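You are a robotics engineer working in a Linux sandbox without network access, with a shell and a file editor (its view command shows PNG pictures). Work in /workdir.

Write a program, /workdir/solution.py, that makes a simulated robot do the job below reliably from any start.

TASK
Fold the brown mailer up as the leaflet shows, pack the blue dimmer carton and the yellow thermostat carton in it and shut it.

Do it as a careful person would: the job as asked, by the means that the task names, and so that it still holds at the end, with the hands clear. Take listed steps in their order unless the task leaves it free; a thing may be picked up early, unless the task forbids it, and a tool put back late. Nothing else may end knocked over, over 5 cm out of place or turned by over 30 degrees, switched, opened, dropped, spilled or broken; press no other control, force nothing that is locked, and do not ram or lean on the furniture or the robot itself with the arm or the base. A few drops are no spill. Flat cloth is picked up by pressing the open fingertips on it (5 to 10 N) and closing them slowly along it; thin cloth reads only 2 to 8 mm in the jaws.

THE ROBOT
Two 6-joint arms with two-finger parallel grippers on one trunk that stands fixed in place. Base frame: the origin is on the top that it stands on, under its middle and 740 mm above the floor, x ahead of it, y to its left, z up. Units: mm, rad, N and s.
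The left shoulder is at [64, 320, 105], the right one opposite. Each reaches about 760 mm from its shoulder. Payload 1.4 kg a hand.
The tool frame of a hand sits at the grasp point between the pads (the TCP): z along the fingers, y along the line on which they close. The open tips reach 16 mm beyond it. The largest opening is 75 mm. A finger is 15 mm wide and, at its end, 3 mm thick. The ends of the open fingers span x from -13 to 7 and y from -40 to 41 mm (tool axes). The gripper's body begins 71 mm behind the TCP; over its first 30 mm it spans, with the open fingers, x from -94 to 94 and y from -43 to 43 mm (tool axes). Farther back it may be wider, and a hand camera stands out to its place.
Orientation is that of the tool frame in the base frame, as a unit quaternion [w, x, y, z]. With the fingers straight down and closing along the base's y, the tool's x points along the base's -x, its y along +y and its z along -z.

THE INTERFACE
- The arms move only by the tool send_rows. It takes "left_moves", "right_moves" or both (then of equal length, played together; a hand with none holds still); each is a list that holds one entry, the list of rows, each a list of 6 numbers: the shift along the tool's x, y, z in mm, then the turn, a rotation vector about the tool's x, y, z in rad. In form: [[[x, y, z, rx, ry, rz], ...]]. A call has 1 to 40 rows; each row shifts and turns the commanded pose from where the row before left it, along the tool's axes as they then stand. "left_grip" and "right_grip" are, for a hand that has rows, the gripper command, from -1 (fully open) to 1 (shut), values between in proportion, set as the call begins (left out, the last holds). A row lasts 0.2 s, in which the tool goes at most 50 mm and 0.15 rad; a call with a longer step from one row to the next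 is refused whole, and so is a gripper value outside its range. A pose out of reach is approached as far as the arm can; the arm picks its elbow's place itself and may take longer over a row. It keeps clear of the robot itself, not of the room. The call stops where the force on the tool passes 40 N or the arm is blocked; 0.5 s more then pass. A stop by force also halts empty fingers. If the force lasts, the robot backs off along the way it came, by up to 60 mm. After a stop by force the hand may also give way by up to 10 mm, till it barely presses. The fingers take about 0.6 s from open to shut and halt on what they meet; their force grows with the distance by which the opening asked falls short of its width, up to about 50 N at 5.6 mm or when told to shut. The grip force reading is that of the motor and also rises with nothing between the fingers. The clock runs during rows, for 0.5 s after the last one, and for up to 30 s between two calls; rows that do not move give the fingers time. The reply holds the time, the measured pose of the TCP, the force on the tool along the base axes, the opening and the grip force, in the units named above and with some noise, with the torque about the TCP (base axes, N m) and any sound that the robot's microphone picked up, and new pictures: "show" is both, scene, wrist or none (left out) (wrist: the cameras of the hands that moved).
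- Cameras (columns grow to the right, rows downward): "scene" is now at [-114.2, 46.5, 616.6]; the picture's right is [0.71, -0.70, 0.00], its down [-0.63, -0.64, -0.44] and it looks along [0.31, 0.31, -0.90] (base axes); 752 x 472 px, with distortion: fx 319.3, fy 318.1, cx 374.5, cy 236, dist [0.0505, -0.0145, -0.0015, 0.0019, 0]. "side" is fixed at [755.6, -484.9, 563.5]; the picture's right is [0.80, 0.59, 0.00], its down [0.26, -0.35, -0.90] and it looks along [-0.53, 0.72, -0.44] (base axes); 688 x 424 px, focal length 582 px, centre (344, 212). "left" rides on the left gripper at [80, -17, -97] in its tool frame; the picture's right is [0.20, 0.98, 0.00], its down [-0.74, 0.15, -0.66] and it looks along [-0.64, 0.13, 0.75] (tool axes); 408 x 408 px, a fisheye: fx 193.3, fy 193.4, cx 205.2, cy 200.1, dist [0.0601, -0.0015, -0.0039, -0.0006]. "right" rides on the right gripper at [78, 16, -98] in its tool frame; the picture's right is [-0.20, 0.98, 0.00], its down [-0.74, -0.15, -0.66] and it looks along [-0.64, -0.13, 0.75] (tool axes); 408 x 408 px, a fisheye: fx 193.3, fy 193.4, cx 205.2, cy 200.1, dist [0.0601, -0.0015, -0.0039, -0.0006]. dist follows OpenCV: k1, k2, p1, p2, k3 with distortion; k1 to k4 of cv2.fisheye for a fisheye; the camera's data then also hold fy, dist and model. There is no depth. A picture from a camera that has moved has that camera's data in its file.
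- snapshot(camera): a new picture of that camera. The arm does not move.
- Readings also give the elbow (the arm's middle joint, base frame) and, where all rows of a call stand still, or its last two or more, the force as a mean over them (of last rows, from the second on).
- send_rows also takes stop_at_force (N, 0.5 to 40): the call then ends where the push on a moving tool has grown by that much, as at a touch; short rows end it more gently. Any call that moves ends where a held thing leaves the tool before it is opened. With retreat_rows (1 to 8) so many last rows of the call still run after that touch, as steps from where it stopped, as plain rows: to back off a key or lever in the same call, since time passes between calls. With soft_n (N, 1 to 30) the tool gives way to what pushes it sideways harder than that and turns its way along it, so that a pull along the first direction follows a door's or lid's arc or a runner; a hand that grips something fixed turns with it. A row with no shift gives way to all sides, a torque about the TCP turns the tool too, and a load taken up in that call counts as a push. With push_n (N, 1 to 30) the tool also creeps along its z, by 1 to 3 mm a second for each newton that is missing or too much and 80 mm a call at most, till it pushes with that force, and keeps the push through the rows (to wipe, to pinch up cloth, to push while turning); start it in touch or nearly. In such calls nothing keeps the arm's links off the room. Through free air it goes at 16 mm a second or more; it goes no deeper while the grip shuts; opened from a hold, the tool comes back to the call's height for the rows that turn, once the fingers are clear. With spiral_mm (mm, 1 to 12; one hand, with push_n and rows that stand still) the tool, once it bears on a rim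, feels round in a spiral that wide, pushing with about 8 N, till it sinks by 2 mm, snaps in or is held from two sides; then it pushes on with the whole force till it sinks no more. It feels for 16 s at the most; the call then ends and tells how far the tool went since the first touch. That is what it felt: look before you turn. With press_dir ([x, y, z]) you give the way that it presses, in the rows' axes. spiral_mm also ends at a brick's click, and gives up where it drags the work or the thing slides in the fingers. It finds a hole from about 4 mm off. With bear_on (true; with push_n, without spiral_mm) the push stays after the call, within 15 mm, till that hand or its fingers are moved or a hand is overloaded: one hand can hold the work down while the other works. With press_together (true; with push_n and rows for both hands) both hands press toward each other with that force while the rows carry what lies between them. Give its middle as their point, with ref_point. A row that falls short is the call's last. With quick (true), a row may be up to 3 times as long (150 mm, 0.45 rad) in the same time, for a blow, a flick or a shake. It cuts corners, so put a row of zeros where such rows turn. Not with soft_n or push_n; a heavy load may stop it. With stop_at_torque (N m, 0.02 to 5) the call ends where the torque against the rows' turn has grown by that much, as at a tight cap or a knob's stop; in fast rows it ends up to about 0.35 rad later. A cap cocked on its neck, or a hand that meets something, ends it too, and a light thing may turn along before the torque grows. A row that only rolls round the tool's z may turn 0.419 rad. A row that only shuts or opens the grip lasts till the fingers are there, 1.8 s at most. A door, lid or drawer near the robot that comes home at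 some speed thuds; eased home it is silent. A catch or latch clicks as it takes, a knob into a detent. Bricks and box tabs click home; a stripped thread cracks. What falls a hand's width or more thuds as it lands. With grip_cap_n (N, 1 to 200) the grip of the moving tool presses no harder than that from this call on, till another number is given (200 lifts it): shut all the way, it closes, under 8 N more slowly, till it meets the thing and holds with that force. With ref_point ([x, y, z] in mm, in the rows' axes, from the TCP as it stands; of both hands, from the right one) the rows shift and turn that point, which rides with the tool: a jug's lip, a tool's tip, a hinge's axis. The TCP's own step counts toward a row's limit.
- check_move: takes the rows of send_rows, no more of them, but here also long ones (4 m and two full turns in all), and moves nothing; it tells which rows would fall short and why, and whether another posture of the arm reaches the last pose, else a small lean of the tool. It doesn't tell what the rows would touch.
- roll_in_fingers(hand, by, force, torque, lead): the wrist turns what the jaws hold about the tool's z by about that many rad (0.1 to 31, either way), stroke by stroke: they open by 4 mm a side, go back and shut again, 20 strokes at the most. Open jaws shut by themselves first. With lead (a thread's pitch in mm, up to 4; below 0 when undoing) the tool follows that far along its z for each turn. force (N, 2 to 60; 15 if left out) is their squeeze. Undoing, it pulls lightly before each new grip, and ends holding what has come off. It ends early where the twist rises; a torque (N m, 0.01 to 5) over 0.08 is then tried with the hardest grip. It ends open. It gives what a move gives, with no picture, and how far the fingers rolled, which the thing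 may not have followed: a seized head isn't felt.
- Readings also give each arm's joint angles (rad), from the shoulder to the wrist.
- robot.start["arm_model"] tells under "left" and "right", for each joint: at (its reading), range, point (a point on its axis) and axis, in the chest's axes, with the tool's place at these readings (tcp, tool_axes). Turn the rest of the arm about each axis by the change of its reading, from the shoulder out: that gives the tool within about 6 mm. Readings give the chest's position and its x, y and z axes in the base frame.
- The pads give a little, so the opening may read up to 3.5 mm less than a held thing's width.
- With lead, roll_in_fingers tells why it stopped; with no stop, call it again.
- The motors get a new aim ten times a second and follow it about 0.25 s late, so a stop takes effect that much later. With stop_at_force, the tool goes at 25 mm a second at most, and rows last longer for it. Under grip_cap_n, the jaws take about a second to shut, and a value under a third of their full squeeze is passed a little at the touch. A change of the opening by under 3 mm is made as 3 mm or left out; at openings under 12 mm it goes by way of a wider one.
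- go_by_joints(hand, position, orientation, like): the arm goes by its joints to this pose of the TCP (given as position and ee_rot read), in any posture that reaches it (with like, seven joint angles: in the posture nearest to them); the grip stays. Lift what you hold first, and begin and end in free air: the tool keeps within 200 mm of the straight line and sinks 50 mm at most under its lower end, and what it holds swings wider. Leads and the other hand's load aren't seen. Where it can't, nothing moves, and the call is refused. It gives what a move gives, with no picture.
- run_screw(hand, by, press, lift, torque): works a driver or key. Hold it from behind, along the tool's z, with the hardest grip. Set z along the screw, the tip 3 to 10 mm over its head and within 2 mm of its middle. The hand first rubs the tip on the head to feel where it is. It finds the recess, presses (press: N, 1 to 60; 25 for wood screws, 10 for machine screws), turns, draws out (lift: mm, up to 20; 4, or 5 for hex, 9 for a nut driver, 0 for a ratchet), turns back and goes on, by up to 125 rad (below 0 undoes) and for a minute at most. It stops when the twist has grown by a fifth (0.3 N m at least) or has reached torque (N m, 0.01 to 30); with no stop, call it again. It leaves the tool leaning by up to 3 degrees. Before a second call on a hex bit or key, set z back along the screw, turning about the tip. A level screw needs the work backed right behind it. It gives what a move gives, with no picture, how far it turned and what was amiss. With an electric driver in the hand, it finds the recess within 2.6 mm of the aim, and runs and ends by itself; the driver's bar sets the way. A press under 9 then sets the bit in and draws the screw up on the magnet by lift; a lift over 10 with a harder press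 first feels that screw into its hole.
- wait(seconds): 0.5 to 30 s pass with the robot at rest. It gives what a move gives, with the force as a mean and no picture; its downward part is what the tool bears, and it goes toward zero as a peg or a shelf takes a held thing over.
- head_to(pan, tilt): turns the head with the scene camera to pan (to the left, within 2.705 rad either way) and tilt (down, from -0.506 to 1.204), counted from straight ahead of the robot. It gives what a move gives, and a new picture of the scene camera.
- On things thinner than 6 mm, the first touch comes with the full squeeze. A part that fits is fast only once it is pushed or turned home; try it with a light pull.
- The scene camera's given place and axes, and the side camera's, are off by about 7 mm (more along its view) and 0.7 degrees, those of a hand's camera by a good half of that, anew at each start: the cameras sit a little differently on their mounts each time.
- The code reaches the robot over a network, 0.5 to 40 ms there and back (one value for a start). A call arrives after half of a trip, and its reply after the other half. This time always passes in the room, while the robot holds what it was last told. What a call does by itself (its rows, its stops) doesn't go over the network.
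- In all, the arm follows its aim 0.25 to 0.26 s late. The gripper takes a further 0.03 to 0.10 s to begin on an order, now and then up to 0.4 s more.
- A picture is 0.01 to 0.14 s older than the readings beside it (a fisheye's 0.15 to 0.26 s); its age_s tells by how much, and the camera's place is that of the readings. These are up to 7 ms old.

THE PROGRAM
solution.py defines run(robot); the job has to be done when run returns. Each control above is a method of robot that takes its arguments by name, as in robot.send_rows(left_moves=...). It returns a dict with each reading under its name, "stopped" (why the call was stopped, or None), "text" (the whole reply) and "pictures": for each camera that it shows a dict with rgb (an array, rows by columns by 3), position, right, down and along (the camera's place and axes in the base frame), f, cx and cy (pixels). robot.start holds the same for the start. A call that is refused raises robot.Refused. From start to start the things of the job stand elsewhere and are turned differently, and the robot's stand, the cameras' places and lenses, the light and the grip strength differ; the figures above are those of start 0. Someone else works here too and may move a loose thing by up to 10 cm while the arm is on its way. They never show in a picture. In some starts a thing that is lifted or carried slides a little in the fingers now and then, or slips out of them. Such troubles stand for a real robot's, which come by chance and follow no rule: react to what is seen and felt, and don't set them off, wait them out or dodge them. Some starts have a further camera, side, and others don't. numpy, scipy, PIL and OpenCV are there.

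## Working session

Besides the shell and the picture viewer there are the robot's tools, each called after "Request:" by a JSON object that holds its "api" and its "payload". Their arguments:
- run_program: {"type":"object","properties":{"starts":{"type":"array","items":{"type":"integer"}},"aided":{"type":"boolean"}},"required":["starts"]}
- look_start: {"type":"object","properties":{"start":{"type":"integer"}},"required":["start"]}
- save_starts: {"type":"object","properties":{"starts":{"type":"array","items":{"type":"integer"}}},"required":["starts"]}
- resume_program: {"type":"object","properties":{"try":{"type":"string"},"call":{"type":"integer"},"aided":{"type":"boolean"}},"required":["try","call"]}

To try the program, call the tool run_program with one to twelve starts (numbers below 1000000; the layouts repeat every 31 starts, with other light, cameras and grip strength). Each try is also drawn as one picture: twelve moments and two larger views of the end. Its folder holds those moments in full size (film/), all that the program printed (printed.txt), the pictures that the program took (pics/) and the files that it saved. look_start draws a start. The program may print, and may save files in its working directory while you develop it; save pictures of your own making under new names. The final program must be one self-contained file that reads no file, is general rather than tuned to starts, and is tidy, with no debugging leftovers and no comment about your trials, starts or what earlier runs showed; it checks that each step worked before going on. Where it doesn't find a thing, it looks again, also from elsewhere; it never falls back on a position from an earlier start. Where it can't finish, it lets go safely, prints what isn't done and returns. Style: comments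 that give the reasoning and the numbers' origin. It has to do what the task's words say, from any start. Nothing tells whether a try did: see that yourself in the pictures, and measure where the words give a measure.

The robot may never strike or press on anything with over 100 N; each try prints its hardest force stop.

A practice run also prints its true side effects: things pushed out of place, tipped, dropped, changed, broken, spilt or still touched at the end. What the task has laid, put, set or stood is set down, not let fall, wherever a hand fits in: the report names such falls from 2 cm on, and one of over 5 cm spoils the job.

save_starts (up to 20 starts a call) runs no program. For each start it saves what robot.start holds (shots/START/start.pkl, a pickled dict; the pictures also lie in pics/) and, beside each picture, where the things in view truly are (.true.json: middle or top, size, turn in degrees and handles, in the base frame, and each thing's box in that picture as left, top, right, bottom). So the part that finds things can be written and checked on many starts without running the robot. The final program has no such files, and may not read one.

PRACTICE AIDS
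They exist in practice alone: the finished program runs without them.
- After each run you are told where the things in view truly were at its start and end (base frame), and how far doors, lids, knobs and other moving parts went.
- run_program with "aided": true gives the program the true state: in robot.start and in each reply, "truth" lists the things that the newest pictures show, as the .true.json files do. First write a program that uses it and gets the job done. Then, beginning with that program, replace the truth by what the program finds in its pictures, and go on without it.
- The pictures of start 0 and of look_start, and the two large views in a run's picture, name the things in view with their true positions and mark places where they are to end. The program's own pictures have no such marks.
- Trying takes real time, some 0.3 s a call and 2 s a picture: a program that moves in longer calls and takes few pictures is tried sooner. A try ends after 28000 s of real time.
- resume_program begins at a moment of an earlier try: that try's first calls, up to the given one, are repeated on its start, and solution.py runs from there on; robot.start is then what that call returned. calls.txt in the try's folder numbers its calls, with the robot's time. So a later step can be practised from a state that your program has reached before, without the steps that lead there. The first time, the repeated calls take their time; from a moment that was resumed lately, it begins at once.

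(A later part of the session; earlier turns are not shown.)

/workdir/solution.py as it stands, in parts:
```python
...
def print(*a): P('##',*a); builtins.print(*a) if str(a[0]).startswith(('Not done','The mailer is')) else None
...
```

```bash
cd /workdir; python3 tmp/cr.py -3 5 091 | cut -c1-330
```

```text
14  r 285: r81,36 e1,-1 a38 w50 1/1/35 | 286: r96,15 e1,1 a38 w2 4/0/34 | 287: r99,5 e9,-10 a54 w2 40/-2/15 | 288: r96,26 e6,-3 a50 w14 33/3/37 | 289: r70,37 e28,-10 a54 w16 0/2/79 | 290: r87,30 e30,-13 a55 w4 0/0/59 | 291: r62,31 e-9,35 a111 w2 0/-1/111 | 292: r76,34 e3,8 a86 w2 0/0/85
14  l 316: r81,31 e1,-1 a38 w51 4/4/24 | 317: r91,14 e-2,3 a37 w2 5/5/27 | 318: r94,7 e6,-10 a53 w2 42/0/12 | 319: r94,20 e4,-3 a49 w14 37/4/25 | 320: r68,29 e29,-16 a54 w15 2/17/56 | 321: r78,23 e27,-15 a54 w6 3/12/46 | 322: r62,17 e-2,21 a113 w2 0/1/112 | 323: r72,22 e5,-2 a87 w2 2/4/80
2   r 373: r81,33 e1,1 a38 w51 4/3/29 | 374: r92,12 e-3,3 a38 w2 7/2/28 | 375: r94,4 e4,-9 a54 w2 44/-1/11 | 376: r94,21 e2,-2 a49 w14 38/3/29 | 377: r68,33 e29,-13 a55 w16 0/10/70 | 378: r85,20 e33,-15 a58 w2 5/5/47 | 379: r85,20 e0,0 a58 w2 5/5/46 | 380: r85,19 e0,0 a58 w2 5/5/46
2   l 404: r78,36 e1,-1 a38 w50 1/2/36 | 405: r93,15 e1,-1 a38 w2 2/1/34 | 406: r97,6 e10,-9 a55 w2 41/-1/14 | 407: r92,26 e6,-4 a50 w14 33/4/38 | 408: r68,35 e28,-12 a54 w15 0/4/75 | 409: r81,29 e28,-13 a55 w6 0/1/62 | 410: r60,30 e-7,33 a112 w2 0/0/112 | 411: r73,32 e4,5 a86 w2 0/0/86
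2   r 429: r83,21 e0,0 a38 w50 12/1/32 | 430: r90,9 e-4,3 a37 w2 8/0/28 | 431: r92,2 e4,-11 a53 w2 44/-2/10 | 432: r94,19 e3,-3 a49 w14 38/3/29 | 433: r68,32 e28,-15 a55 w16 0/9/70 | 434: r82,24 e30,-19 a56 w3 0/5/52 | 435: r62,26 e-5,29 a113 w2 0/0/113 | 436: r72,28 e3,1 a86 w2 0/2/84
23  l 226: r83,33 e3,0 a39 w50 3/4/26 | 227: r94,17 e-1,4 a38 w2 4/5/29 | 228: r97,9 e8,-9 a54 w2 40/1/14 | 229: r96,23 e4,0 a50 w14 36/5/27 | 230: r77,24 e27,-3 a52 w13 15/11/43 | 231: r84,15 e27,-4 a53 w3 17/6/31 | 232: r64,20 e-1,25 a115 w3 0/3/112 | 233: r73,22 e6,1 a87 w3 5/3/78
23  r 256: r81,30 e0,1 a38 w50 6/5/22 | 257: r89,12 e-5,5 a38 w2 8/6/24 | 258: r92,4 e3,-10 a54 w2 44/0/9 | 259: r93,16 e2,-3 a49 w14 41/4/18 | 260: r58,7 e5,-3 a48 w14 42/2/15 | 261: r59,1 e1,0 a47 w2 45/1/3 | 262: r63,4 e8,13 a115 w2 4/102/10 | 263: r64,4 e3,-1 a86 w2 20/62/5
34  l 220: r81,33 e3,-2 a38 w50 2/3/29 | 221: r92,13 e-2,1 a38 w2 5/3/30 | 222: r94,7 e7,-10 a54 w2 41/0/13 | 223: r91,24 e4,-5 a50 w14 34/4/32 | 224: r95,20 e40,-1 a54 w14 17/2/28 | 225: r95,19 e1,-1 a54 w14 17/2/28 | 226: r95,19 e0,0 a54 w14 17/2/28 | 227: r95,19 e0,0 a54 w34 16/2/28
34  l 253: r87,17 e2,0 a38 w50 14/2/27 | 254: r92,10 e-4,4 a37 w2 9/1/27 | 255: r93,4 e4,-11 a53 w2 44/-1/11 | 256: r95,22 e3,-1 a49 w14 37/4/31 | 257: r69,35 e32,-9 a53 w15 1/13/64 | 258: r87,27 e34,-12 a55 w3 2/6/48 | 259: r60,32 e-8,38 a113 w3 0/0/112 | 260: r73,33 e5,6 a86 w3 0/1/85
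34  r 292: r84,29 e2,0 a39 w50 6/5/19 | 293: r92,11 e-4,5 a37 w2 8/6/22 | 294: r93,6 e4,-10 a53 w2 43/1/10 | 295: r94,15 e2,-3 a49 w14 41/4/16 | 296: r59,6 e6,-5 a48 w14 39/3/14 | 297: r60,0 e3,-1 a48 w2 44/3/3 | 298: r62,5 e7,11 a116 w2 2/108/6 | 299: r65,4 e4,-1 a86 w2 19/64/4
35  l 223: r81,36 e3,-1 a38 w50 1/2/36 | 224: r96,17 e1,2 a38 w2 2/2/34 | 225: r98,12 e13,-13 a55 w2 34/0/20 | 226: r92,33 e7,-5 a49 w14 27/5/44 | 227: r67,41 e29,-6 a52 w16 0/6/77 | 228: r86,35 e34,-8 a53 w4 0/2/57 | 229: r65,22 e-3,29 a113 w2 0/0/112 | 230: r74,24 e5,-1 a86 w2 1/2/82
35  r 263: r81,33 e3,-1 a39 w50 3/3/28 | 264: r93,14 e1,1 a38 w2 4/3/30 | 265: r96,6 e8,-9 a54 w2 41/0/13 | 266: r95,22 e5,-2 a50 w14 36/4/30 | 267: r70,7 e11,-6 a49 w14 30/3/26 | 268: r71,0 e7,-2 a48 w2 34/-2/16 | 269: r68,9 e1,13 a114 w2 0/64/50 | 270: r71,6 e-1,-2 a85 w2 16/38/31
38  l 245: r81,35 e0,0 a38 w50 2/2/30 | 246: r93,14 e-2,2 a37 w2 4/2/30 | 247: r96,7 e6,-10 a54 w2 41/0/14 | 248: r94,23 e4,-4 a49 w14 34/4/32 | 249: r68,34 e28,-13 a54 w16 0/8/70 | 250: r82,26 e30,-17 a55 w3 0/4/53 | 251: r61,25 e-6,29 a112 w3 0/0/112 | 252: r71,27 e3,1 a86 w3 0/1/85
38  r 276: r77,34 e1,-2 a38 w50 1/1/33 | 277: r90,15 e-1,0 a38 w2 2/1/34 | 278: r94,6 e8,-10 a54 w2 42/-2/14 | 279: r92,24 e5,-4 a50 w14 35/2/35 | 280: r67,34 e31,-13 a54 w16 0/6/74 | 281: r78,29 e30,-13 a55 w7 0/2/63 | 282: r60,28 e-3,32 a113 w2 0/0/113 | 283: r71,30 e7,4 a87 w2 0/0/87
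39  l 250: r82,34 e1,0 a38 w50 2/2/32 | 251: r95,14 e-1,2 a38 w2 4/2/32 | 252: r97,5 e7,-9 a54 w2 42/-1/13 | 253: r96,24 e4,-2 a49 w14 35/3/35 | 254: r70,36 e29,-10 a54 w16 0/8/73 | 255: r88,27 e30,-15 a55 w2 0/3/53 | 256: r62,31 e-11,36 a111 w2 0/0/111 | 257: r76,32 e1,5 a86 w2 0/0/85
39  r 281: r78,34 e1,-1 a38 w50 2/1/33 | 282: r91,14 e-1,0 a39 w2 4/1/34 | 283: r94,7 e7,-10 a54 w2 42/-2/14 | 284: r92,22 e5,-5 a50 w14 36/2/32 | 285: r68,31 e33,-15 a55 w15 0/5/72 | 286: r79,24 e33,-18 a56 w4 0/3/56 | 287: r60,24 e0,27 a114 w2 0/0/114 | 288: r70,27 e8,0 a88 w2 0/1/87
42  r 220: r81,34 e1,1 a38 w50 3/2/32 | 221: r93,12 e-1,4 a38 w2 6/2/30 | 222: r95,4 e5,-7 a54 w2 45/-2/11 | 223: r94,20 e2,0 a50 w14 40/2/28 | 224: r69,32 e29,-14 a55 w16 0/12/66 | 225: r83,24 e30,-16 a56 w3 1/7/51 | 226: r63,21 e-4,25 a114 w2 0/0/113 | 227: r75,23 e3,3 a87 w2 5/2/80
42  l 251: r82,31 e1,-1 a38 w50 4/4/25 | 252: r93,13 e-2,3 a37 w2 5/5/27 | 253: r96,7 e5,-8 a54 w2 42/0/12 | 254: r95,19 e3,-2 a50 w14 38/4/24 | 255: r65,7 e8,-6 a49 w14 32/3/21 | 256: r66,1 e3,-2 a48 w2 37/5/7 | 257: r62,5 e-2,9 a113 w2 0/104/10 | 258: r65,4 e-5,-1 a84 w2 19/59/7
46  l 320: r81,29 e0,-3 a39 w50 5/4/21 | 321: r88,11 e-7,5 a37 w2 9/5/23 | 322: r90,7 e3,-12 a54 w2 42/1/11 | 323: r91,17 e2,-6 a50 w14 39/4/20 | 324: r69,24 e29,-23 a55 w14 0/14/57 | 325: r69,3 e15,-15 a51 w2 21/5/25 | 326: r67,9 e6,15 a115 w2 0/66/50 | 327: r69,6 e0,-1 a86 w2 16/40/30
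46  r 359: r85,28 e2,-1 a39 w50 6/4/20 | 360: r91,15 e-3,2 a38 w2 4/7/26 | 361: r95,5 e4,-8 a53 w2 43/0/10 | 362: r96,16 e3,-2 a49 w14 40/4/18 | 363: r62,6 e6,-1 a48 w14 41/1/16 | 364: r62,0 e3,1 a47 w2 44/2/2 | 365: r63,5 e5,10 a115 w2 2/106/7 | 366: r66,3 e2,0 a86 w2 21/61/5
56  l 218: r83,33 e3,-1 a39 w50 3/3/28 | 219: r93,14 e-1,1 a38 w2 4/4/30 | 220: r95,6 e9,-9 a54 w2 42/0/12 | 221: r92,21 e5,-3 a49 w14 37/4/28 | 222: r68,32 e29,-15 a54 w16 0/10/67 | 223: r78,26 e28,-17 a54 w6 0/8/55 | 224: r61,24 e-4,27 a112 w2 0/0/112 | 225: r72,27 e5,1 a86 w2 0/2/84
56  r 249: r81,33 e2,0 a38 w50 4/4/25 | 250: r91,14 e-1,2 a37 w2 5/4/28 | 251: r95,7 e8,-9 a54 w2 41/0/12 | 252: r96,21 e5,-1 a49 w14 38/4/25 | 253: r66,33 e32,-14 a54 w16 0/15/63 | 254: r80,25 e33,-17 a56 w3 0/10/49 | 255: r64,17 e3,22 a114 w2 0/2/111 | 256: r73,18 e7,1 a87 w2 8/6/73
```

```bash
cd /workdir; cut -c1-170 runs/091_start56/out.txt | grep -v "^   [0-9]* t[0-9]* seen\|^survey\|plan.*here [0-9.]* cpu" | sed -n 8,50p
```

```text
96 t221 seen [285.  15.] -7 d0.000 s1.00 e[0.3 1.5] 0.3 f28 b92 be+-16(-36) o+-7 i+6 be--34
## the hands cannot slide the blank
97 t227 seen [285.  15.] -7 d0.000 s1.00 e[-0.   1.4] 0.4 f29 b92 be+-17(-36) o+-7 t+6 i+7 be--34
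## the hands cannot slide the blank
98 t234 seen [285.  16.] -7 d0.000 s1.00 e[-0.3  1.5] 0.3 f29 b92 be+-16(-36) o+-8 t+8 i+6 be--35
## the hands cannot slide the blank
99 t240 seen [285.  16.] -7 d0.000 s1.00 e[-0.   1.6] 0.4 f28 b92 be+-16(-36) o+-7 t+7 i+6 be--34
== 99 t240 raise the front wall #1
118 t303 seen [285.  16.] -6 d0.005 s1.00 e[0.3 0.6] -0.1 f92 b89 fe+-37 be+-16(-36) o+-7 i+7 fe-2(-39) be--34
   plan fold the left ears in: here inf -> [295.   0. -90.] 0.30 cpu44
127 t332 seen [296.   1.] -90 d0.000 s1.00 e[0.1 0.7] -0.0 f88 b89 fe+-38 be+-37 fe--39 be--37
== 127 t332 fold the left ears in #1
160 t399 seen [298.   0.] -91 d0.000 s1.00 e[0.1 1. ] -0.8 f79 b72 fe+-37 be+-37 fe-88 be-81
   plan fold the right ears in: here 0.55 -> [280.  20. -90.] 0.36 cpu58
169 t423 seen [283.  20.] -91 d0.000 s1.00 e[0.5 0.5] -0.6 f77 b72 fe+-33 be+-37 fe-89 be-81
== 169 t423 fold the right ears in #1
203 t491 seen [284.  20.] -89 d0.000 s1.00 e[0.1 0.3] -0.1 f76 b73 fe+86 be+84 fe-91(86) be-80
== 203 t491 crease the left side wall #1
234 t564 seen [283.  13.] -88 d0.000 s1.00 e[0.4 0.8] -0.6 f76 b74 fe+85 be+82 fe-97(86) be-80 o-8 t-35(2) i-32(61)
== 234 t564 crease the right side wall #1
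265 t638 seen [285.  18.] -87 d0.001 s1.00 e[0.8 0.1] -0.4 f75 b75 fe+85 be+82 o+7(12) t+41(5) i+40(71) fe-96(86) be-80 o-8 t-34(2) i-31(61)
== 265 t638 right the long walls #1
279 t680 seen [285.  18.] -87 d0.000 s1.00 e[ 0.  -0.1] -0.2 f89 b87 fe+87(83) be+83 o+1(6) t+40(5) i+40(71) fe-94(86) be-78 o-7 t-33(2) i-31(61)
   plan roll the left side wall over: here 1.26 -> [ 295.    0. -100.] 0.38 cpu93
288 t704 seen [295.   0.] -100 d0.000 s1.00 e[0.6 0.3] -0.3 f88 b86 fe+84 be+82 o+5 t+39(5) i+38(71) fe-88 be-81 o-5(10) t-34(2) i-32(61)
== 288 t704 roll the left side wall over #1
  ~~ call 316 roll the left side wall over: heard: click, click
322 t776 seen [300. -10.] -99 d0.000 s1.00 e[0.7 0. ] -0.4 f89 b89 fe+87 be+85 o+3 t+39(5) i+39(70) L[-1]
   plan roll the right side wall over: here inf -> [295.   0. -90.] 0.30 cpu104
331 t796 seen [294.   0.] -90 d0.000 s1.00 e[0.3 0.1] -0.1 f89 b89 fe+86 be+86 o+2(6) t+40(5) i+40(70) L[-1]
== 331 t796 roll the right side wall over #1
  !! call 338 roll the right side wall over: stopped in row 8 (right hand): the force on the tool passed its limit at 40 N (the readings are from after the stop); the com
## stopped in row 8 (right hand): the force on the tool passed its limit at 40 N (the readings are from after the stop); the commanded pose is now the measured one
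349 t831 seen [296.   3.] -90 d0.000 s1.00 e[ 0.1 -0.3] -0.4 f88 b89 fe+86 be+86(81) o+4(10) t+41(5) i+40(70) L[-1]
== 349 t831 roll the right side wall over #2
  !! call 356 roll the right side wall over: stopped in row 9 (right hand): the force on the tool passed its limit at 40 N (the readings are from after the stop); the com
## stopped in row 9 (right hand): the force on the tool passed its limit at 40 N (the readings are from after the stop); the commanded pose is now the measured one
367 t866 seen [297.  18.] -92 d0.000 s1.00 e[ 0.2 -0.1] -0.0 f89 b89 fe+88(83) be+85 o+7(12) t+40(5) i+39(70) L[-1]
   plan roll the right side wall over: here 0.62 -> [295. -40. -90.] 0.40 cpu115
376 t888 seen [294. -38.] -90 d0.000 s1.00 e[0.2 0.5] -0.4 f88 b89 fe+87 be+85(81) o+7 t+40(5) i+39(70) L[-1]
== 376 t888 roll the right side wall over #3
  !! call 389 roll the right side wall over: stopped in row 5 (right hand): the held thing left the tool; the commanded pose is now the measured one
411 t957 seen [298. -34.] -89 d0.000 s1.00 e[0.3 0.7] -0.0 f88 b89 fe+29(87) be+98(86) o+49 t+55(32) i+58(80) L[-1]
```

```bash
cd /workdir; python3 tmp/lg.py 091_start56 289 358 | cut -c1-170 | grep -v "^[0-9]* t[0-9]* [a-z]* *|  *$"
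```

```text
289 t712  | l -211,-15,37 e0,-2,2 F0,-1,1 w0 | M=294,0,-100 rfe=83 fw=89 row=6 rwt=5 riw=71 rbe=80 lfe=86 bw=85 low=10 liw=61 lwt=2 rlw=1 lbe=79 l=1 tf=-1  
290 t716  | r 104,2,90 e5,-3,0 F1,-1,-1 w48 |   
292 t718  | r 100,3,53 e1,-1,3 F0,1,2 w48 |   
293 t720  | r 96,5,22 e1,0,3 F0,0,1 w48 |   
294 t722  | r 92,4,20 e2,-1,1 F2,0,-1 w19 |   
295 t724  | r 91,4,10 e-1,2,10 F1,-1,7 w3 g6 | M=297,2,-100 rfe=90 fw=92 row=7 rbe=90 bw=91 low=9 rlw=0  
296 t726  | r 90,3,9 e-2,2,14 F0,-1,11 w2 g59 | low=8  
297 t728  | l -153,-13,2 e-8,4,2 F-9,1,4 w0 |   
298 t732  | l -102,-14,54 e-5,3,-7 F-2,3,-1 w0 | r 87,2,11 e1,5,16 F1,-1,10 w2 g59 | M=297,-4,-98 rfe=93 fw=91 rbe=93 lfe=89 low=82 liw=60 lbe=89  
299 t734  | l -173,-13,36 e1,-2,-1 F2,-3,1 w0 | lfe=86 bw=89 low=41 lbe=84  
300 t735  | l -162,-12,40 e0,-1,0 F-3,2,-0 w40 | lfe=87 low=42  
301 t738  | l -104,-15,60 e-20,8,-5 F-13,1,2 w40 | r 86,2,11 e8,7,16 F4,-1,12 w2 g59 | M=299,-12,-99 rfe=94 rbe=94 lfe=90 low=90 liw=62 lwt=13 lbe=90 llw=1  
302 t740  | l -102,-15,61 e-3,18,20 F-10,3,10 w35 | liw=64 lwt=16  
303 t742  | l -98,-14,60 e7,24,29 F-8,1,11 w30 | lfe=91 liw=62 lwt=73  
304 t743  | l -88,-27,35 e7,6,4 F-1,-3,-1 w30 | r 87,2,11 e5,7,16 F2,0,9 w2 g59 | M=299,-9,-98 riw=70 rbe=93 lfe=90 low=88 liw=84 lwt=74 lbe=89  
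305 t745  | l -74,-24,42 e-4,-5,-2 F-3,-3,-2 w48 | lfe=89 low=83 liw=72 lwt=56  
306 t747  | l -76,-23,29 e-2,-3,2 F-3,-2,1 w38 | low=87 liw=82 lwt=64  
307 t748  | l -90,-22,13 e7,4,4 F0,1,1 w31 | lfe=90 low=89 liw=95 lwt=75 lbe=90  
308 t750  | l -89,-22,7 e10,5,6 F-1,-2,1 w26 | liw=97 lwt=74  
309 t750  | l -90,-20,12 e7,-3,-2 F3,0,-5 w26 | M=300,-7,-98  
310 t752  | l -90,-22,12 e4,-1,-2 F2,1,-0 w8 g59 | r 88,2,11 e1,8,16 F2,0,9 w2 g59 | M=302,-4,-99 rfe=92 rbe=92 low=90 liw=112 lwt=68  
311 t754  | l -90,-22,12 e4,-1,-2 F2,2,0 w9 g10 |   
312 t756  | l -90,-22,7 e4,-1,15 F1,0,10 w9 g10 | liw=103 lwt=77  
313 t757  | l -96,-23,11 e-3,-2,-1 F-1,-1,-2 w30 |   
314 t758  | l -96,-22,81 e-2,-1,-4 F-1,-1,-3 w30 |   
315 t760  | l -94,-22,78 e0,-1,0 F-1,-1,0 w0 |   
316 t763  | l -93,-23,68 e18,26,35 F0,0,18 w0 | liw=99 lwt=80 click, click 
317 t765  | l -93,-22,91 e0,-1,1 F-2,-1,-2 w0 |   
318 t766  | r 91,-4,11 e5,0,-3 F-2,0,-3 w40 | M=299,-10,-99 rfe=84 row=6 rbe=81  
319 t768  | r 92,-4,88 e4,0,-2 F1,0,-2 w40 |   
320 t771  | l=-1  
323 t784  | l -45,-61,91 e0,-2,-0 F-2,-1,-1 w50 |   
325 t786  | l -44,-60,40 e1,-1,3 F1,1,1 w50 |   
326 t788  | l -45,-59,39 e2,-1,3 F0,-1,1 w2 g60 | M=298,-11,-99  
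327 t789  | l -43,-60,40 e2,-1,1 F5,3,1 w2 g59 | M=295,0,-90  
328 t790  | l -45,-60,36 e0,-2,0 F2,1,1 w40 | M=294,0,-90  
329 t792  | l -46,-60,88 e-1,-1,-3 F-1,1,-1 w40 |   
332 t802  | r 214,-14,38 e5,1,3 F1,0,1 w0 |   
333 t806  | l -91,-11,92 e-1,1,2 F-4,-2,-2 w40 |   
335 t809  | l -91,-11,38 e-1,0,3 F-2,-2,1 w40 |   
336 t811  | l -89,-12,37 e0,0,2 F0,0,1 w9 g59 | M=294,1,-90 rfe=83 fw=90 row=7 liw=100  
337 t812  | l -88,-14,35 e21,22,24 F1,1,11 w9 g59 |   
338 t814  | l -89,-13,38 e22,27,27 F1,0,0 w9 g59 | r 171,-17,5 e26,3,5 F0,0,1 w0 | M=297,-1,-90  stopped in row 8 (right hand): the force on the to
339 t814 go_b | l -89,-13,38 e-1,-1,-0 F0,0,1 w9 g59 | r 173,-16,5 e0,0,-1 F-1,0,1 w0 | M=296,0,-90  
341 t817  | l -89,-11,38 e-1,-1,0 F-1,0,-0 w28 | M=295,0,-90  
342 t819  | l -89,-41,90 e0,0,-4 F0,1,-0 w28 |   
343 t820 go_b |   
345 t822  | r 172,-16,10 e-4,0,6 F1,0,2 w20 | M=296,3,-90 row=10  
346 t824  | r 217,-23,49 e-1,1,-0 F-2,-2,-0 w20 |   
350 t837  | r 212,-16,35 e1,1,0 F1,-1,0 w0 |   
351 t840  | l -91,-12,91 e-2,-1,1 F-2,-1,-1 w40 |   
353 t843  | l -89,-12,38 e1,-1,3 F4,3,2 w40 |   
354 t845  | l -90,-11,37 e0,0,2 F0,0,1 w9 g59 |   
355 t846  | l -90,-13,36 e20,24,25 F1,-1,14 w9 g59 |   
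356 t848  | l -88,-11,39 e19,27,28 F0,1,1 w9 g59 | r 158,-17,6 e8,2,6 F1,0,-0 w0 | M=298,5,-90 row=12  stopped in row 9 (right hand): the force on the to
357 t849 go_b | l -89,-11,39 e0,0,-0 F0,0,-0 w9 g59 | r 157,-17,5 e0,0,-1 F0,0,0 w0 | M=298,4,-90  
```

```bash
cd /workdir; cat > tmp/t6.py <<'E'
import sys,pickle,glob,os,re; sys.path.insert(0,'/workdir'); os.chdir('/workdir/tmp')
from solution import *
import builtins; print=builtins.print
log=pickle.load(open('../runs/'+sys.argv[1]+'/log.pkl','rb'))
for e in log:
    if e['n'] in map(int,sys.argv[3:]):
        r=e['reply']; n=sys.argv[2]
        print(e['n'],r[n+'_joint angles'],r[n+'_position'],r[n+'_wrist_force'],r[n+'_moment'],r[n+'_elbow'])
        if r['stopped']: print('   ',r['stopped'][:400])
E
python3 tmp/t6.py 091_start56 right 332 338 350 356 377 382 383 384 385; python3 tmp/t6.py 091_start56 left 297 301; python3 tmp/lg.py 091_start56 377 412 | cut -c1-170 | grep -v "^[0-9]* t[0-9]* [a-z]* *|  *$"; sed -n 60,121p src/a_geom.py
```

```text
332 [-0.223, -0.005, 0.0, 2.365, 0.738, 0.723, -0.164] [280.9, -227.4, 46.5] [-0.3, -0.9, 1.2] [0.0, -0.01, 0.01] [77.8, -304.0, 368.9]
338 [-0.066, 0.077, 0.0, 2.484, 0.403, 0.688, 0.047] [281.8, -184.8, 13.5] [-0.2, 0.0, 0.7] [0.09, -0.01, 0.0] [100.0, -303.1, 367.9]
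    stopped in row 8 (right hand): the force on the tool passed its limit at 40 N (the readings are from after the stop); the commanded pose is now the measured one
350 [-0.201, -0.012, 0.0, 2.386, 0.693, 0.724, -0.115] [281.2, -221.4, 43.8] [-0.8, -0.7, 0.1] [-0.07, -0.02, -0.01] [75.9, -303.0, 368.9]
356 [0.016, 0.059, 0.0, 2.508, 0.3, 0.703, 0.182] [282.4, -164.2, 14.8] [-0.3, -0.9, -0.1] [0.12, 0.03, 0.0] [96.1, -299.1, 368.9]
    stopped in row 9 (right hand): the force on the tool passed its limit at 40 N (the readings are from after the stop); the commanded pose is now the measured one
377 [-0.374, 0.066, 0.0, 2.3, 0.883, 0.735, -0.367] [278.2, -264.2, 43.9] [-0.3, 0.8, 2.6] [-0.08, 0.08, -0.06] [95.1, -314.0, 367.9]
382 [-0.37, 0.066, 0.0, 2.3, 0.883, 0.735, -0.367] [277.6, -263.5, 44.1] [-0.9, 0.0, 0.9] [0.0, 0.03, 0.03] [95.2, -313.1, 368.1]
383 [-0.127, 0.094, 0.0, 2.463, 0.459, 0.703, -0.03] [284.0, -201.9, 10.2] [5.6, -9.5, 2.2] [0.15, 0.04, 0.1] [105.1, -306.1, 367.8]
384 [0.091, -0.112, 0.0, 2.429, 0.469, 0.703, 0.284] [277.8, -145.0, 68.6] [0.9, -2.0, -0.1] [-0.06, -0.04, 0.04] [50.9, -301.1, 367.0]
385 [-0.213, 0.033, 0.0, 2.361, 0.745, 0.695, -0.175] [277.9, -221.5, 43.8] [-1.6, 2.2, -0.6] [-0.03, -0.02, -0.03] [88.0, -305.8, 369.0]
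297 [0.04, 0.251, 0.0, 2.257, 0.525, 0.731, 0.054] [309.4, 164.5, 11.5] [2.6, 8.5, 3.5] [-0.07, -0.02, -0.07] [146.2, 297.0, 361.0]
301 [0.302, -0.028, 0.0, 2.278, 0.449, 0.899, 0.496] [299.4, 100.0, 72.6] [2.7, 12.5, 2.5] [-0.45, 0.26, 0.12] [72.1, 295.9, 369.0]
377 t893  | r 211,-16,36 e2,0,1 F-1,0,3 w0 | M=294,-39,-90 rfe=83 fw=90 row=11 rwt=5 riw=70 rbe=81 lfe=90 bw=89 low=90 liw=100 lwt=79 lbe=90 l=-1 tf=-1 llw=1  
378 t897  | l -90,-11,93 e1,0,3 F-2,1,0 w40 |   
380 t900  | l -91,-12,37 e-1,-1,2 F2,1,2 w40 |   
381 t902  | l -89,-12,37 e0,-1,2 F-1,0,0 w9 g59 | M=294,-37,-90 liw=101  
382 t903  | l -89,-14,35 e20,20,25 F0,0,8 w9 g59 |   
383 t905  | r 152,-11,2 e4,6,1 F10,6,2 w0 | rbe=80  
384 t909  | r 97,-17,59 e2,1,-2 F2,1,-0 w0 | rfe=89 row=88 rbe=89  
385 t911  | r 171,-17,36 e-1,-1,-1 F-2,-2,-1 w0 | rfe=86 row=44 rbe=85  
386 t913  | r 159,-15,40 e0,1,-0 F3,3,0 w40 |   
387 t916  | r 80,-17,64 e4,4,-2 F2,-1,1 w40 | M=296,-35,-89 rfe=90 row=90 rwt=6 riw=74 rbe=90 rlw=-1  
388 t918  | l -89,-14,35 e18,20,25 F0,-1,10 w9 g59 | r 90,-25,50 e-3,8,8 F0,1,1 w34 | M=296,-34,-89 rfe=89 row=79 rwt=11 riw=111 rbe=88  
389 t919  | l -88,-13,37 e17,23,28 F0,-1,10 w9 g59 | r 87,-24,51 e-12,15,20 F3,0,6 w28 g10 | M=298,-33,-89 row=84 rwt=5 riw=122 rbe=89  stopped in row 5 (right hand): the
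390 t920 go_b | l -89,-13,37 e0,0,0 F0,0,0 w9 g60 | r 87,-25,51 e0,0,-0 F0,0,-0 w28 g10 |   
391 t921 go_b | r 88,-24,53 e0,0,2 F1,-1,1 w30 | row=82 rwt=4 riw=118  
392 t922  | l -87,-16,35 e17,20,25 F-4,-2,11 w9 g59 | r 88,-25,50 e-12,15,18 F1,6,5 w30 | M=298,-32,-89 row=83 rwt=6 riw=119  
393 t924  | r 84,-25,42 e-9,10,9 F1,-2,1 w30 | row=88 rwt=8 riw=130  
394 t926  | r 73,-25,41 e8,-5,-5 F5,-3,-0 w48 | M=298,-33,-89 row=86 rwt=6 riw=119  
395 t928  | r 77,-24,29 e7,-3,1 F2,-1,2 w36 | M=298,-32,-89 rfe=90 row=90 rwt=8 riw=135 rbe=90  
396 t930  | r 82,-24,21 e-12,5,11 F0,0,5 w29 | rwt=17 riw=138  
397 t931  | r 84,-23,14 e-13,7,11 F1,-2,5 w26 g2 | rwt=29 riw=133  
398 t931  | r 84,-22,15 e-11,-1,1 F-5,0,-0 w26 | M=298,-33,-89  
399 t934  | r 91,-23,14 e-3,-2,-0 F-2,0,0 w8 g54 | M=298,-34,-89 rwt=57 riw=123  
400 t935  | r 91,-23,14 e-3,-2,-0 F0,0,0 w9 g10 | rwt=59 riw=121  
401 t937  | r 91,-22,6 e-3,-1,14 F0,-2,11 w9 g5 | rwt=60 riw=120  
402 t938  | r 94,-23,10 e-1,-2,-2 F0,0,-3 w30 | rwt=50 riw=121  
403 t940  | r 93,-23,83 e-1,-2,-2 F0,-1,-2 w30 | rfe=87 row=52 rwt=32 riw=80 rbe=86  
404 t941  | r 92,-22,79 e-2,-1,1 F-1,1,2 w0 |   
405 t944  | r 93,-23,67 e-20,23,29 F-1,0,19 w0 | row=50 rwt=33 riw=88  
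406 t946  | r 94,-23,88 e-1,-2,-2 F0,1,-1 w0 | rwt=32 riw=80  
407 t947  | l -89,-14,33 e-3,0,-2 F-3,-2,-1 w30 | M=298,-35,-89 lwt=78  
408 t948  | l -87,-12,86 e0,1,-4 F0,0,-1 w30 |   
412 t965  | l -46,-61,93 e0,1,1 F-1,1,0 w50 |   


def sind(a):
    return np.sin(np.asarray(a) * RAD)


def cosd(a):
    return np.cos(np.asarray(a) * RAD)


def tool(tilt, toward, camera):
    """Tool axes: the fingers lean by `tilt` from straight down so that their tips lead in the
    direction `toward`; the camera side (tool x) faces `camera`. All three are in degrees."""
    upright = rot_z(camera * RAD) @ np.diag([1., -1., -1.])
    return rot(vec(sind(toward), -cosd(toward), 0) * tilt * RAD) @ upright


# ------------------------------------------------------------------ the arms' kinematics
# Link lengths and ranges are those of robot.start["arm_model"]. The wrist axes are such that
# the inverse has a closed form, so every row can be checked before it is sent.

JOINT_LOW = vec(-2.583, -1.536, .035, -1.536, -1.536, -2.059)
JOINT_HIGH = vec(3.019, 2.059, 3.054, 1.536, 1.536, 2.059)
JOINT_STIFFNESS = vec(80, 80, 80, 10, 10, 10) * 1e3      # N mm per rad, from sag under known pushes
WRIST_TO_TCP = vec(44, 0, 166.3)
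TIP = vec(0, 0, 16)                      # middle of the fingertips, in tool axes


def forward(q, shoulder):
    a, b, c = np.cumsum(q[1:4])
    r = 20 + 264 * np.sin(a) + 245 * np.sin(b) - 60 * np.cos(b) + 74 * np.sin(c)
    z = 264 * np.cos(a) + 245 * np.cos(b) + 60 * np.sin(b) + 74 * np.cos(c)
    R = rot_z(q[0]) @ rot([0, c, 0]) @ rot([q[4], 0, 0]) @ rot_z(q[5])
    return shoulder + vec(r * np.cos(q[0]), r * np.sin(q[0]), z) + R @ WRIST_TO_TCP, R


def inverse(p, R, shoulder):
    """Joint angles for a TCP pose, and how far the arm is from being stretched out (100 mm as one)."""
    w = p - R @ WRIST_TO_TCP - shoulder
    q1 = np.arctan2(w[1], w[0])
    m = rot_z(-q1) @ R
    c = np.arctan2(m[0, 2], m[2, 2]) % (2 * np.pi)
    r, z = np.hypot(w[0], w[1]) - 20 - 74 * np.sin(c), w[2] - 74 * np.cos(c)
    fore, d = np.hypot(245, 60), np.hypot(r, z)
    e = np.arccos(np.clip((d * d - 264 ** 2 - fore ** 2) / (2 * 264 * fore), -1, 1))
    a = np.arctan2(r, z) - np.arctan2(fore * np.sin(e), 264 + fore * np.cos(e))
    q3 = e + np.arctan2(60, 245)
    q = vec(q1, a, q3, c - a - q3, -np.arcsin(np.clip(m[1, 2], -1, 1)), np.arctan2(m[1, 0], m[1, 1]))
    return q, (510 - d) / 100


def to_segment(points, a, b):
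    u = np.clip((points - a) @ (b - a) / ((b - a) @ (b - a)), 0, 1)
    return np.linalg.norm(points - a - u[:, None] * (b - a), axis=1)


# Balls round the hand's camera, rack ends, fingertips and wrist (tool axes, radius); their sizes and
# those of the robot's foot, upper arm and mast are fitted to what check_move refuses.
HAND_BALLS = vec([88, 0, -108, 28], [17, 0, -112, 20], [-79, 50, -72, 15], [-79, -50, -72, 15], [0, 35, -15, 24],
                 [0, -35, -15, 24], [-60, 0, -157, 40])
```

```bash
cd /workdir; for x in "23 262 274" "34 298 310" "42 257 269" "46 365 377"; do set -- $x; echo "-- $1"; python3 tmp/lg.py 091_start$1 $2 $3 | cut -c1-170 | grep -v "^[0-9]* t[0-9]* [a-z]* *|  *$"; done; for s in 23 34 42 46; do grep -v "^   [0-9]* t[0-9]* seen\|^survey\|plan.*here [0-9.]* cpu" runs/091_start$s/out.txt | tail -22 | cut -c1-190; done
```

```text
-- 23
262 t652  | l -30,-12,3 e42,46,52 F-1,-1,19 w0 | r 155,-8,10 e8,0,13 F3,0,6 w2 g51 | M=338,-6,-101 lfe=87 fw=75 low=11 lwt=3 liw=70 riw=10 rfe=84 rwt=102 lbe=82 bw=72 row
263 t654  | r 152,-8,27 e3,2,-1 F-4,6,2 w2 g51 | riw=5 rwt=62 row=20  
264 t655  | r 136,-8,47 e1,1,-3 F0,-1,-2 w35 | riw=9 rwt=56 row=24  
265 t657  | r 149,-9,110 e-6,1,-5 F0,-1,-2 w35 | row=23  
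266 t659  | r 192,-8,56 e-2,1,2 F3,4,2 w0 |   
267 t665  | r 153,-11,10 e20,3,-13 F10,1,3 w0 | M=339,-4,-101 riw=10 rwt=126 bw=74 row=0 rbe=79  
268 t667  | r 199,-10,65 e-2,0,-3 F-1,-1,-0 w0 | rwt=72 row=20  
269 t670  | l -36,-12,87 e-1,-4,-2 F1,0,-1 w0 | M=339,-5,-101  
273 t687  | r 166,136,104 e2,0,-1 F1,-2,-1 w0 |   
274 t691  | l -41,-9,94 e-4,-1,5 F0,-1,1 w0 |   
-- 34
298 t712  | l -31,-5,4 e51,44,48 F0,0,17 w0 | r 155,-6,9 e7,1,11 F4,-1,4 w2 g58 | M=292,-2,-90 liw=61 lwt=2 lfe=84 low=12 lbe=87 fw=75 rfe=82 llw=-1 bw=75 riw=6 rwt=108 t
299 t713  | r 154,-6,27 e4,2,-1 F1,-2,-1 w2 g58 | riw=4 rwt=64 row=19  
300 t715  | r 136,-8,47 e1,0,-4 F1,-1,-3 w35 | riw=7 rwt=59 row=22  
301 t716  | r 152,-7,111 e-2,0,-4 F-1,-1,-1 w35 | row=20  
302 t718  | r 196,-8,55 e2,0,1 F2,0,2 w0 |   
303 t724  | r 152,-9,15 e20,2,-9 F11,0,4 w0 | M=292,-1,-90 rwt=130 row=6  
304 t726  | r 202,-8,68 e2,0,0 F-4,-3,-2 w0 | riw=8 rwt=74 row=20  
305 t729  | l -38,-7,85 e-3,-1,-4 F2,0,-2 w0 | M=292,-2,-90  
309 t747  | l -48,-83,91 e-3,0,4 F-1,0,1 w50 |   
-- 42
257 t595  | l -155,-14,6 e2,-2,9 F-2,-1,6 w2 g51 | r 26,-12,3 e-48,42,47 F2,0,19 w0 | M=284,-14,-90 rfe=88 fw=77 row=11 rwt=1 lfe=83 riw=61 rbe=80 bw=72 lwt=104 liw=10 lb
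258 t596  | l -154,-13,27 e5,1,-1 F6,3,-0 w2 g51 | low=19 lwt=59 liw=7  
259 t598  | l -146,-14,47 e-1,-1,-3 F1,1,-2 w35 | low=12 lwt=57 liw=16  
260 t599  | l -164,-14,111 e0,-1,-4 F0,-1,-1 w35 |   
261 t601  | l -205,-12,56 e-2,2,2 F-1,1,2 w0 |   
262 t607  | l -144,-14,23 e-4,3,-1 F-4,1,3 w0 | low=4 lwt=109 liw=30 lbe=79  
263 t609  | l -208,-15,66 e0,-1,-2 F0,-2,0 w0 | low=13 lwt=63 liw=21  
264 t612  | r 27,-12,87 e-1,0,-2 F-1,1,-1 w0 | M=284,-13,-90 low=12  
268 t628  | l -168,133,105 e-2,-1,0 F2,-10,-3 w0 |   
269 t632  | r 34,-9,91 e-1,1,2 F-4,5,3 w0 |   
-- 46
365 t943  | l -27,-6,3 e67,22,45 F-1,0,16 w0 | r 156,-3,9 e5,4,10 F3,1,6 w2 g60 | M=247,-20,-80 fw=75 rfe=82 lfe=84 riw=7 row=2 low=11 rwt=106 lwt=34 liw=26 bw=67 rbe=77 
366 t944  | r 154,-2,28 e2,5,0 F-2,4,-0 w2 g60 | riw=5 row=21 rwt=61 rlw=27  
367 t946  | r 140,-6,49 e2,1,-2 F-1,0,-2 w35 | riw=11 row=20 rwt=58  
368 t947  | r 156,-6,113 e-1,1,-2 F-1,-1,-0 w35 | row=16  
369 t949  | r 197,-6,56 e1,1,2 F1,2,0 w0 |   
370 t956  | r 141,-6,24 e9,4,-1 F5,0,3 w0 | rfe=83 riw=20 row=6 rwt=121 bw=74 rbe=83  
371 t958  | r 200,-6,69 e-1,1,1 F-1,-1,-1 w0 | riw=14 row=16 rwt=69 rbe=78  
372 t960  | l -31,-5,88 e2,0,-1 F1,-1,-1 w0 |   
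376 t978  | l -42,-78,90 e2,3,3 F0,1,2 w50 |   
  !! call 306 roll the left side wall over: stopped in row 3 (left hand): the held thing left the tool; the commanded pose is now the measured one
323 t802 seen [344.  -9.] -101 d0.009 s1.00 e[2.3 0.1] -0.0 f90 b81 fe+86 be+85(80) o+10 t+96(72) i+93(10) w+8(1) fe-92 be-88(83) o-50 t-54(31) i-55(79)
== 323 t802 roll the left side wall over #2
## the inner wall does not go down
350 t864 seen [346. -42.] -95 d0.010 s1.00 e[2.7 0.9] -0.2 f89 b84 fe+89(84) be+84 o+9 t+35(57) i+35(8) fe-97(88) be-88 o-51 t-54(35) i-52(74)
== 350 t864 roll the left side wall over #3
  !! call 359 roll the left side wall over: stopped in row 10 (left hand): the force on the tool passed its limit at 40 N (the readings are from after the stop); the commanded pose is now th
## stopped in row 10 (left hand): the force on the tool passed its limit at 40 N (the readings are from after the stop); the commanded pose is now the measured one
370 t908 seen [346. -40.] -95 d0.008 s1.00 e[2.5 0.9] 0.3 f90 b86 fe+89 be+85(80) o+9 t+37(57) i+33(8) fe-88 be-88 o-51 t-55(35) i-51(74)
   plan roll the left side wall over: here 0.74 -> [ 295.  -20. -100.] 0.43 cpu131
379 t933 seen [301. -21.] -100 d0.008 s1.00 e[1.7 1.8] 0.1 f87 b85 fe+88 be+81 o+14 t+31(57) i+34(8) fe-42(87) be-89 o-50 t-55(35) i-55(74)
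== 379 t933 roll the left side wall over #4
  !! call 388 roll the left side wall over: stopped in row 10 (left hand): the force on the tool passed its limit at 40 N (the readings are from after the stop); the commanded pose is now th
## stopped in row 10 (left hand): the force on the tool passed its limit at 40 N (the readings are from after the stop); the commanded pose is now the measured one
399 t978 seen [300. -25.] -99 d0.012 s1.00 e[2.3 1.2] -0.4 f90 b88 fe+89 be+83 o+12 t+33(58) i+35(9) fe-30(88) be-87 o-49 t-57(35) i-53(74)
   plan roll the left side wall over: here 1.44 -> [325. -60. -90.] 0.47 cpu147
408 t1004 seen [325. -61.] -90 d0.004 s1.00 e[ 1.9 -0.2] -0.0 f88 b88 fe+88 be+87(80) o+10 t+37(58) i+33(9) fe-32 be-87 o-49 t-56(35) i-54(74)
== 408 t1004 roll the left side wall over #5
442 t1079 seen [335. -64.] -91 d0.003 s1.00 e[1.5 0.6] 0.2 f90 b90 fe+88 be+87(80) o+11 t+37(58) i+32(9) fe-32 be-88 o-50 t-55(35) i-62
## could not roll the left side wall over
## Not done: roll the left side wall over; roll the right side wall over; pack the blue dimmer carton; pack the yellow thermostat carton; fold the wings and the tuck; lower the lid; tuck the
calls 442 t 1079.2 cpu 159 03:54:49
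374 t903 seen [331. -36.] -99 d0.007 s1.00 e[5.3 0.3] -0.1 f89 b85 fe+70(86) be+83 o+13 t+46(73) i+38(8) fe-90 be-22 o-50 t-88(32) i-91(78)
== 374 t903 roll the left side wall over #2
## the inner wall does not go down
403 t969 seen [343. -46.] -100 d0.008 s1.00 e[4.7 0.2] 0.3 f89 b91 fe+73(86) be+87 o+12 t+44(73) i+42(8) fe-96(88) be-94 o-49 t-43(4) i-46(84)
   plan roll the left side wall over: here 0.80 -> [355. -20. -90.] 0.46 cpu133
412 t994 seen [356. -24.] -91 d0.007 s1.00 e[ 5.  -0.4] -0.6 f86 b90 fe+79(86) be+85 o+10 t+46(73) i+42(8) fe-44(86) be-91 o-49 t-44(4) i-44(84)
== 412 t994 roll the left side wall over #3
  !! call 427 roll the left side wall over: stopped in row 5 (left hand): the held thing left the tool; the commanded pose is now the measured one
449 t1074 seen [365. -36.] -93 d0.008 s1.00 e[5.2 0.2] 0.4 f89 b91 fe+88 be+86(82) o+9 t+50(73) i+38(8) fe-49(88) be-88 o-49 t-56(29) i-57(84)
   plan roll the left side wall over: here 0.85 -> [ 295.    0. -110.] 0.47 cpu147
458 t1099 seen [302.  -1.] -109 d0.010 s1.00 e[6.2 0.1] -0.2 f85 b88 fe+81(86) be+80 o+9 t+91(73) i+93(8) fe-50(85) be-107 o-49 t-59(29) i-57(84)
== 458 t1099 roll the left side wall over #4
  !! call 467 roll the left side wall over: stopped in row 10 (left hand): the force on the tool passed its limit at 40 N (the readings are from after the stop); the commanded pose is now th
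## stopped in row 10 (left hand): the force on the tool passed its limit at 40 N (the readings are from after the stop); the commanded pose is now the measured one
478 t1142 seen [300.  -5.] -110 d0.014 s1.00 e[5.6 0. ] -0.6 f87 b88 fe+81(86) be+81 o+11 t+93(73) i+94(8) fe-66(87) be-104 o-49 t-63(29) i-52(83)
== 478 t1142 roll the left side wall over #5
  !! call 487 roll the left side wall over: stopped in row 10 (left hand): the force on the tool passed its limit at 40 N (the readings are from after the stop); the commanded pose is now th
## stopped in row 10 (left hand): the force on the tool passed its limit at 40 N (the readings are from after the stop); the commanded pose is now the measured one
498 t1184 seen [298.  -8.] -110 d0.013 s1.00 e[5.6 1.2] -1.0 f89 b88 fe+82 be+81 o+14 t+33(59) i+33(7) fe-64(88) be-103 o-50 t-61(29) i-53(83)
## could not roll the left side wall over
## Not done: roll the left side wall over; roll the right side wall over; pack the blue dimmer carton; pack the yellow thermostat carton; fold the wings and the tuck; lower the lid; tuck the
calls 498 t 1184.0 cpu 164 03:58:19
== 318 t738 roll the right side wall over #2
  !! call 327 roll the right side wall over: stopped in row 9 (right hand): the force on the tool passed its limit at 40 N (the readings are from after the stop); the commanded pose is now t
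## stopped in row 9 (right hand): the force on the tool passed its limit at 40 N (the readings are from after the stop); the commanded pose is now the measured one
338 t781 seen [292.  -1.] -89 d0.000 s1.00 e[ 0.7 -0.4] -0.4 f90 b88 fe+27(89) be+95 o+49 t+55(32) i+54(78) fe-89 be-79 o-6 t-48(62) i-38(21)
   plan roll the right side wall over: here 0.67 -> [295.   0. -80.] 0.38 cpu87
347 t805 seen [295.   3.] -80 d0.000 s1.00 e[ 0.2 -0.1] 0.2 f88 b87 fe+24(89) be+96 o+48 t+58(32) i+51(78) fe-92(84) be-79 o-7 t-50(62) i-36(21)
== 347 t805 roll the right side wall over #3
  !! call 356 roll the right side wall over: stopped in row 10 (right hand): the force on the tool passed its limit at 40 N (the readings are from after the stop); the commanded pose is now 
## stopped in row 10 (right hand): the force on the tool passed its limit at 40 N (the readings are from after the stop); the commanded pose is now the measured one
367 t847 seen [293.  11.] -78 d0.000 s1.00 e[-0.  -0.4] -0.2 f90 b88 fe+27(89) be+98 o+49 t+55(31) i+53(77) fe-92(84) be-78 o-9 t-49(62) i-34(21)
   plan roll the right side wall over: here 0.62 -> [295.  40. -90.] 0.40 cpu100
376 t870 seen [297.  39.] -90 d0.002 s1.00 e[ 0.5 -0.5] 0.0 f87 b88 fe+26(89) be+105 o+48 t+54(31) i+55(77) fe-87 be-81 o-7 t-50(62) i-35(21)
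== 376 t870 roll the right side wall over #4
  !! call 391 roll the right side wall over: stopped in row 2 (right hand): the held thing left the tool; the commanded pose is now the measured one
413 t949 seen [303.  44.] -90 d0.006 s1.00 e[ 0.1 -0.4] -0.3 f89 b90 fe+26(89) be+104 o+48 t+57(33) i+54(78) fe-87 be-81 o-6 t-51(62) i-34(21)
   plan roll the right side wall over: here 0.69 -> [295. -60. -90.] 0.45 cpu115
422 t976 seen [297. -56.] -89 d0.000 s1.00 e[-0.2  0.8] -0.3 f87 b90 fe+23(89) be+103(86) o+48 t+60(33) i+52(78) fe-90 be-80 o-7 t-45(62) i-41(21)
== 422 t976 roll the right side wall over #5
456 t1050 seen [306. -42.] -89 d0.000 s1.00 e[-0.5  0.6] -0.6 f89 b90 fe+24(89) be+103(88) o+48 t+56(33) i+55(78) fe-93(84) be-79 o-6 t-46(62) i-40(21)
## could not roll the right side wall over
## Not done: roll the right side wall over; roll the left side wall over; pack the blue dimmer carton; pack the yellow thermostat carton; fold the wings and the tuck; lower the lid; tuck the
calls 456 t 1050.3 cpu 129 03:52:51
492 t1274 seen [ 270. -101.] -80 d0.000 s0.95 e[ 7.  -0.3] 0.1 f88 b84 fe+85 be+80 o+6(11) t+48(68) i+41(14) w+23 fe-82 be-97 o-8 t-30 i-30(25)
== 492 t1274 roll the left side wall over #3
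  !! call 501 roll the left side wall over: stopped in row 10 (left hand): the force on the tool passed its limit at 40 N (the readings are from after the stop); the commanded pose is now th
## stopped in row 10 (left hand): the force on the tool passed its limit at 40 N (the readings are from after the stop); the commanded pose is now the measured one
512 t1317 seen [ 280. -105.] -80 d0.000 s0.95 e[ 6.3 -0.2] 0.1 f90 b85 fe+86 be+80 o+6(11) t+48(68) i+40(14) w+23 fe-84 be-83 o-10 t-30 i-31(25)
   plan roll the left side wall over: here 0.93 -> [265. -80. -80.] 0.69 cpu250
521 t1344 seen [269. -81.] -80 d0.000 s0.93 e[6.1 0.4] 0.4 f89 b85 fe+84 be+78 o+6(11) t+50(68) i+38(14) w+20 fe-80 be-89 o-10 t-30(34) i-31(25)
530 t1369 seen [269. -80.] -80 d0.000 s0.93 e[5.9 0.4] 0.5 f87 b85 fe+84 be+78 o+7(11) t+50(68) i+38(14) w+20 fe-75 be-85 o-10 t-30 i-31(25)
539 t1395 seen [269. -80.] -79 d0.000 s0.93 e[6.2 0.5] 0.6 f84 b85 fe+84 be+78 o+6(11) t+50(68) i+39(14) w+21 fe-71 be-84 o-10 t-30 i-31(25)
== 539 t1395 roll the left side wall over #4
  !! call 548 roll the left side wall over: stopped in row 9 (left hand): the force on the tool passed its limit at 40 N (the readings are from after the stop); the commanded pose is now the
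## stopped in row 9 (left hand): the force on the tool passed its limit at 40 N (the readings are from after the stop); the commanded pose is now the measured one
559 t1440 seen [275. -82.] -79 d0.000 s0.93 e[ 6.2 -0.2] 0.2 f91 b85 fe+86 be+79 o+5(11) t+50(68) i+38(14) w+21 fe-72 be-85 o-10 t-31 i-29
   plan roll the left side wall over: here 1.51 -> [ 295. -120.  -70.] 0.77 cpu278
568 t1468 seen [ 297. -118.] -70 d0.000 s0.96 e[6.5 0.1] 0.5 f89 b84 fe+86 be+81 o+7 t+49(68) i+38(14) w+22 fe-71(84) be-84 o-8 t-32 i-30(25)
== 568 t1468 roll the left side wall over #5
  !! call 577 roll the left side wall over: stopped in row 9 (left hand): the force on the tool passed its limit at 40 N (the readings are from after the stop); the commanded pose is now the
## stopped in row 9 (left hand): the force on the tool passed its limit at 40 N (the readings are from after the stop); the commanded pose is now the measured one
588 t1512 seen [ 305. -117.] -70 d0.000 s0.96 e[6.2 0.8] -0.1 f90 b84 fe+86 be+81 o+8 t+51(68) i+35(14) w+21 fe-81 be-83 o-9 t-31 i-29(25)
## could not roll the left side wall over
## Not done: roll the left side wall over; roll the right side wall over; pack the blue dimmer carton; pack the yellow thermostat carton; fold the wings and the tuck; lower the lid; tuck the
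calls 588 t 1511.8 cpu 289 04:02:47
```

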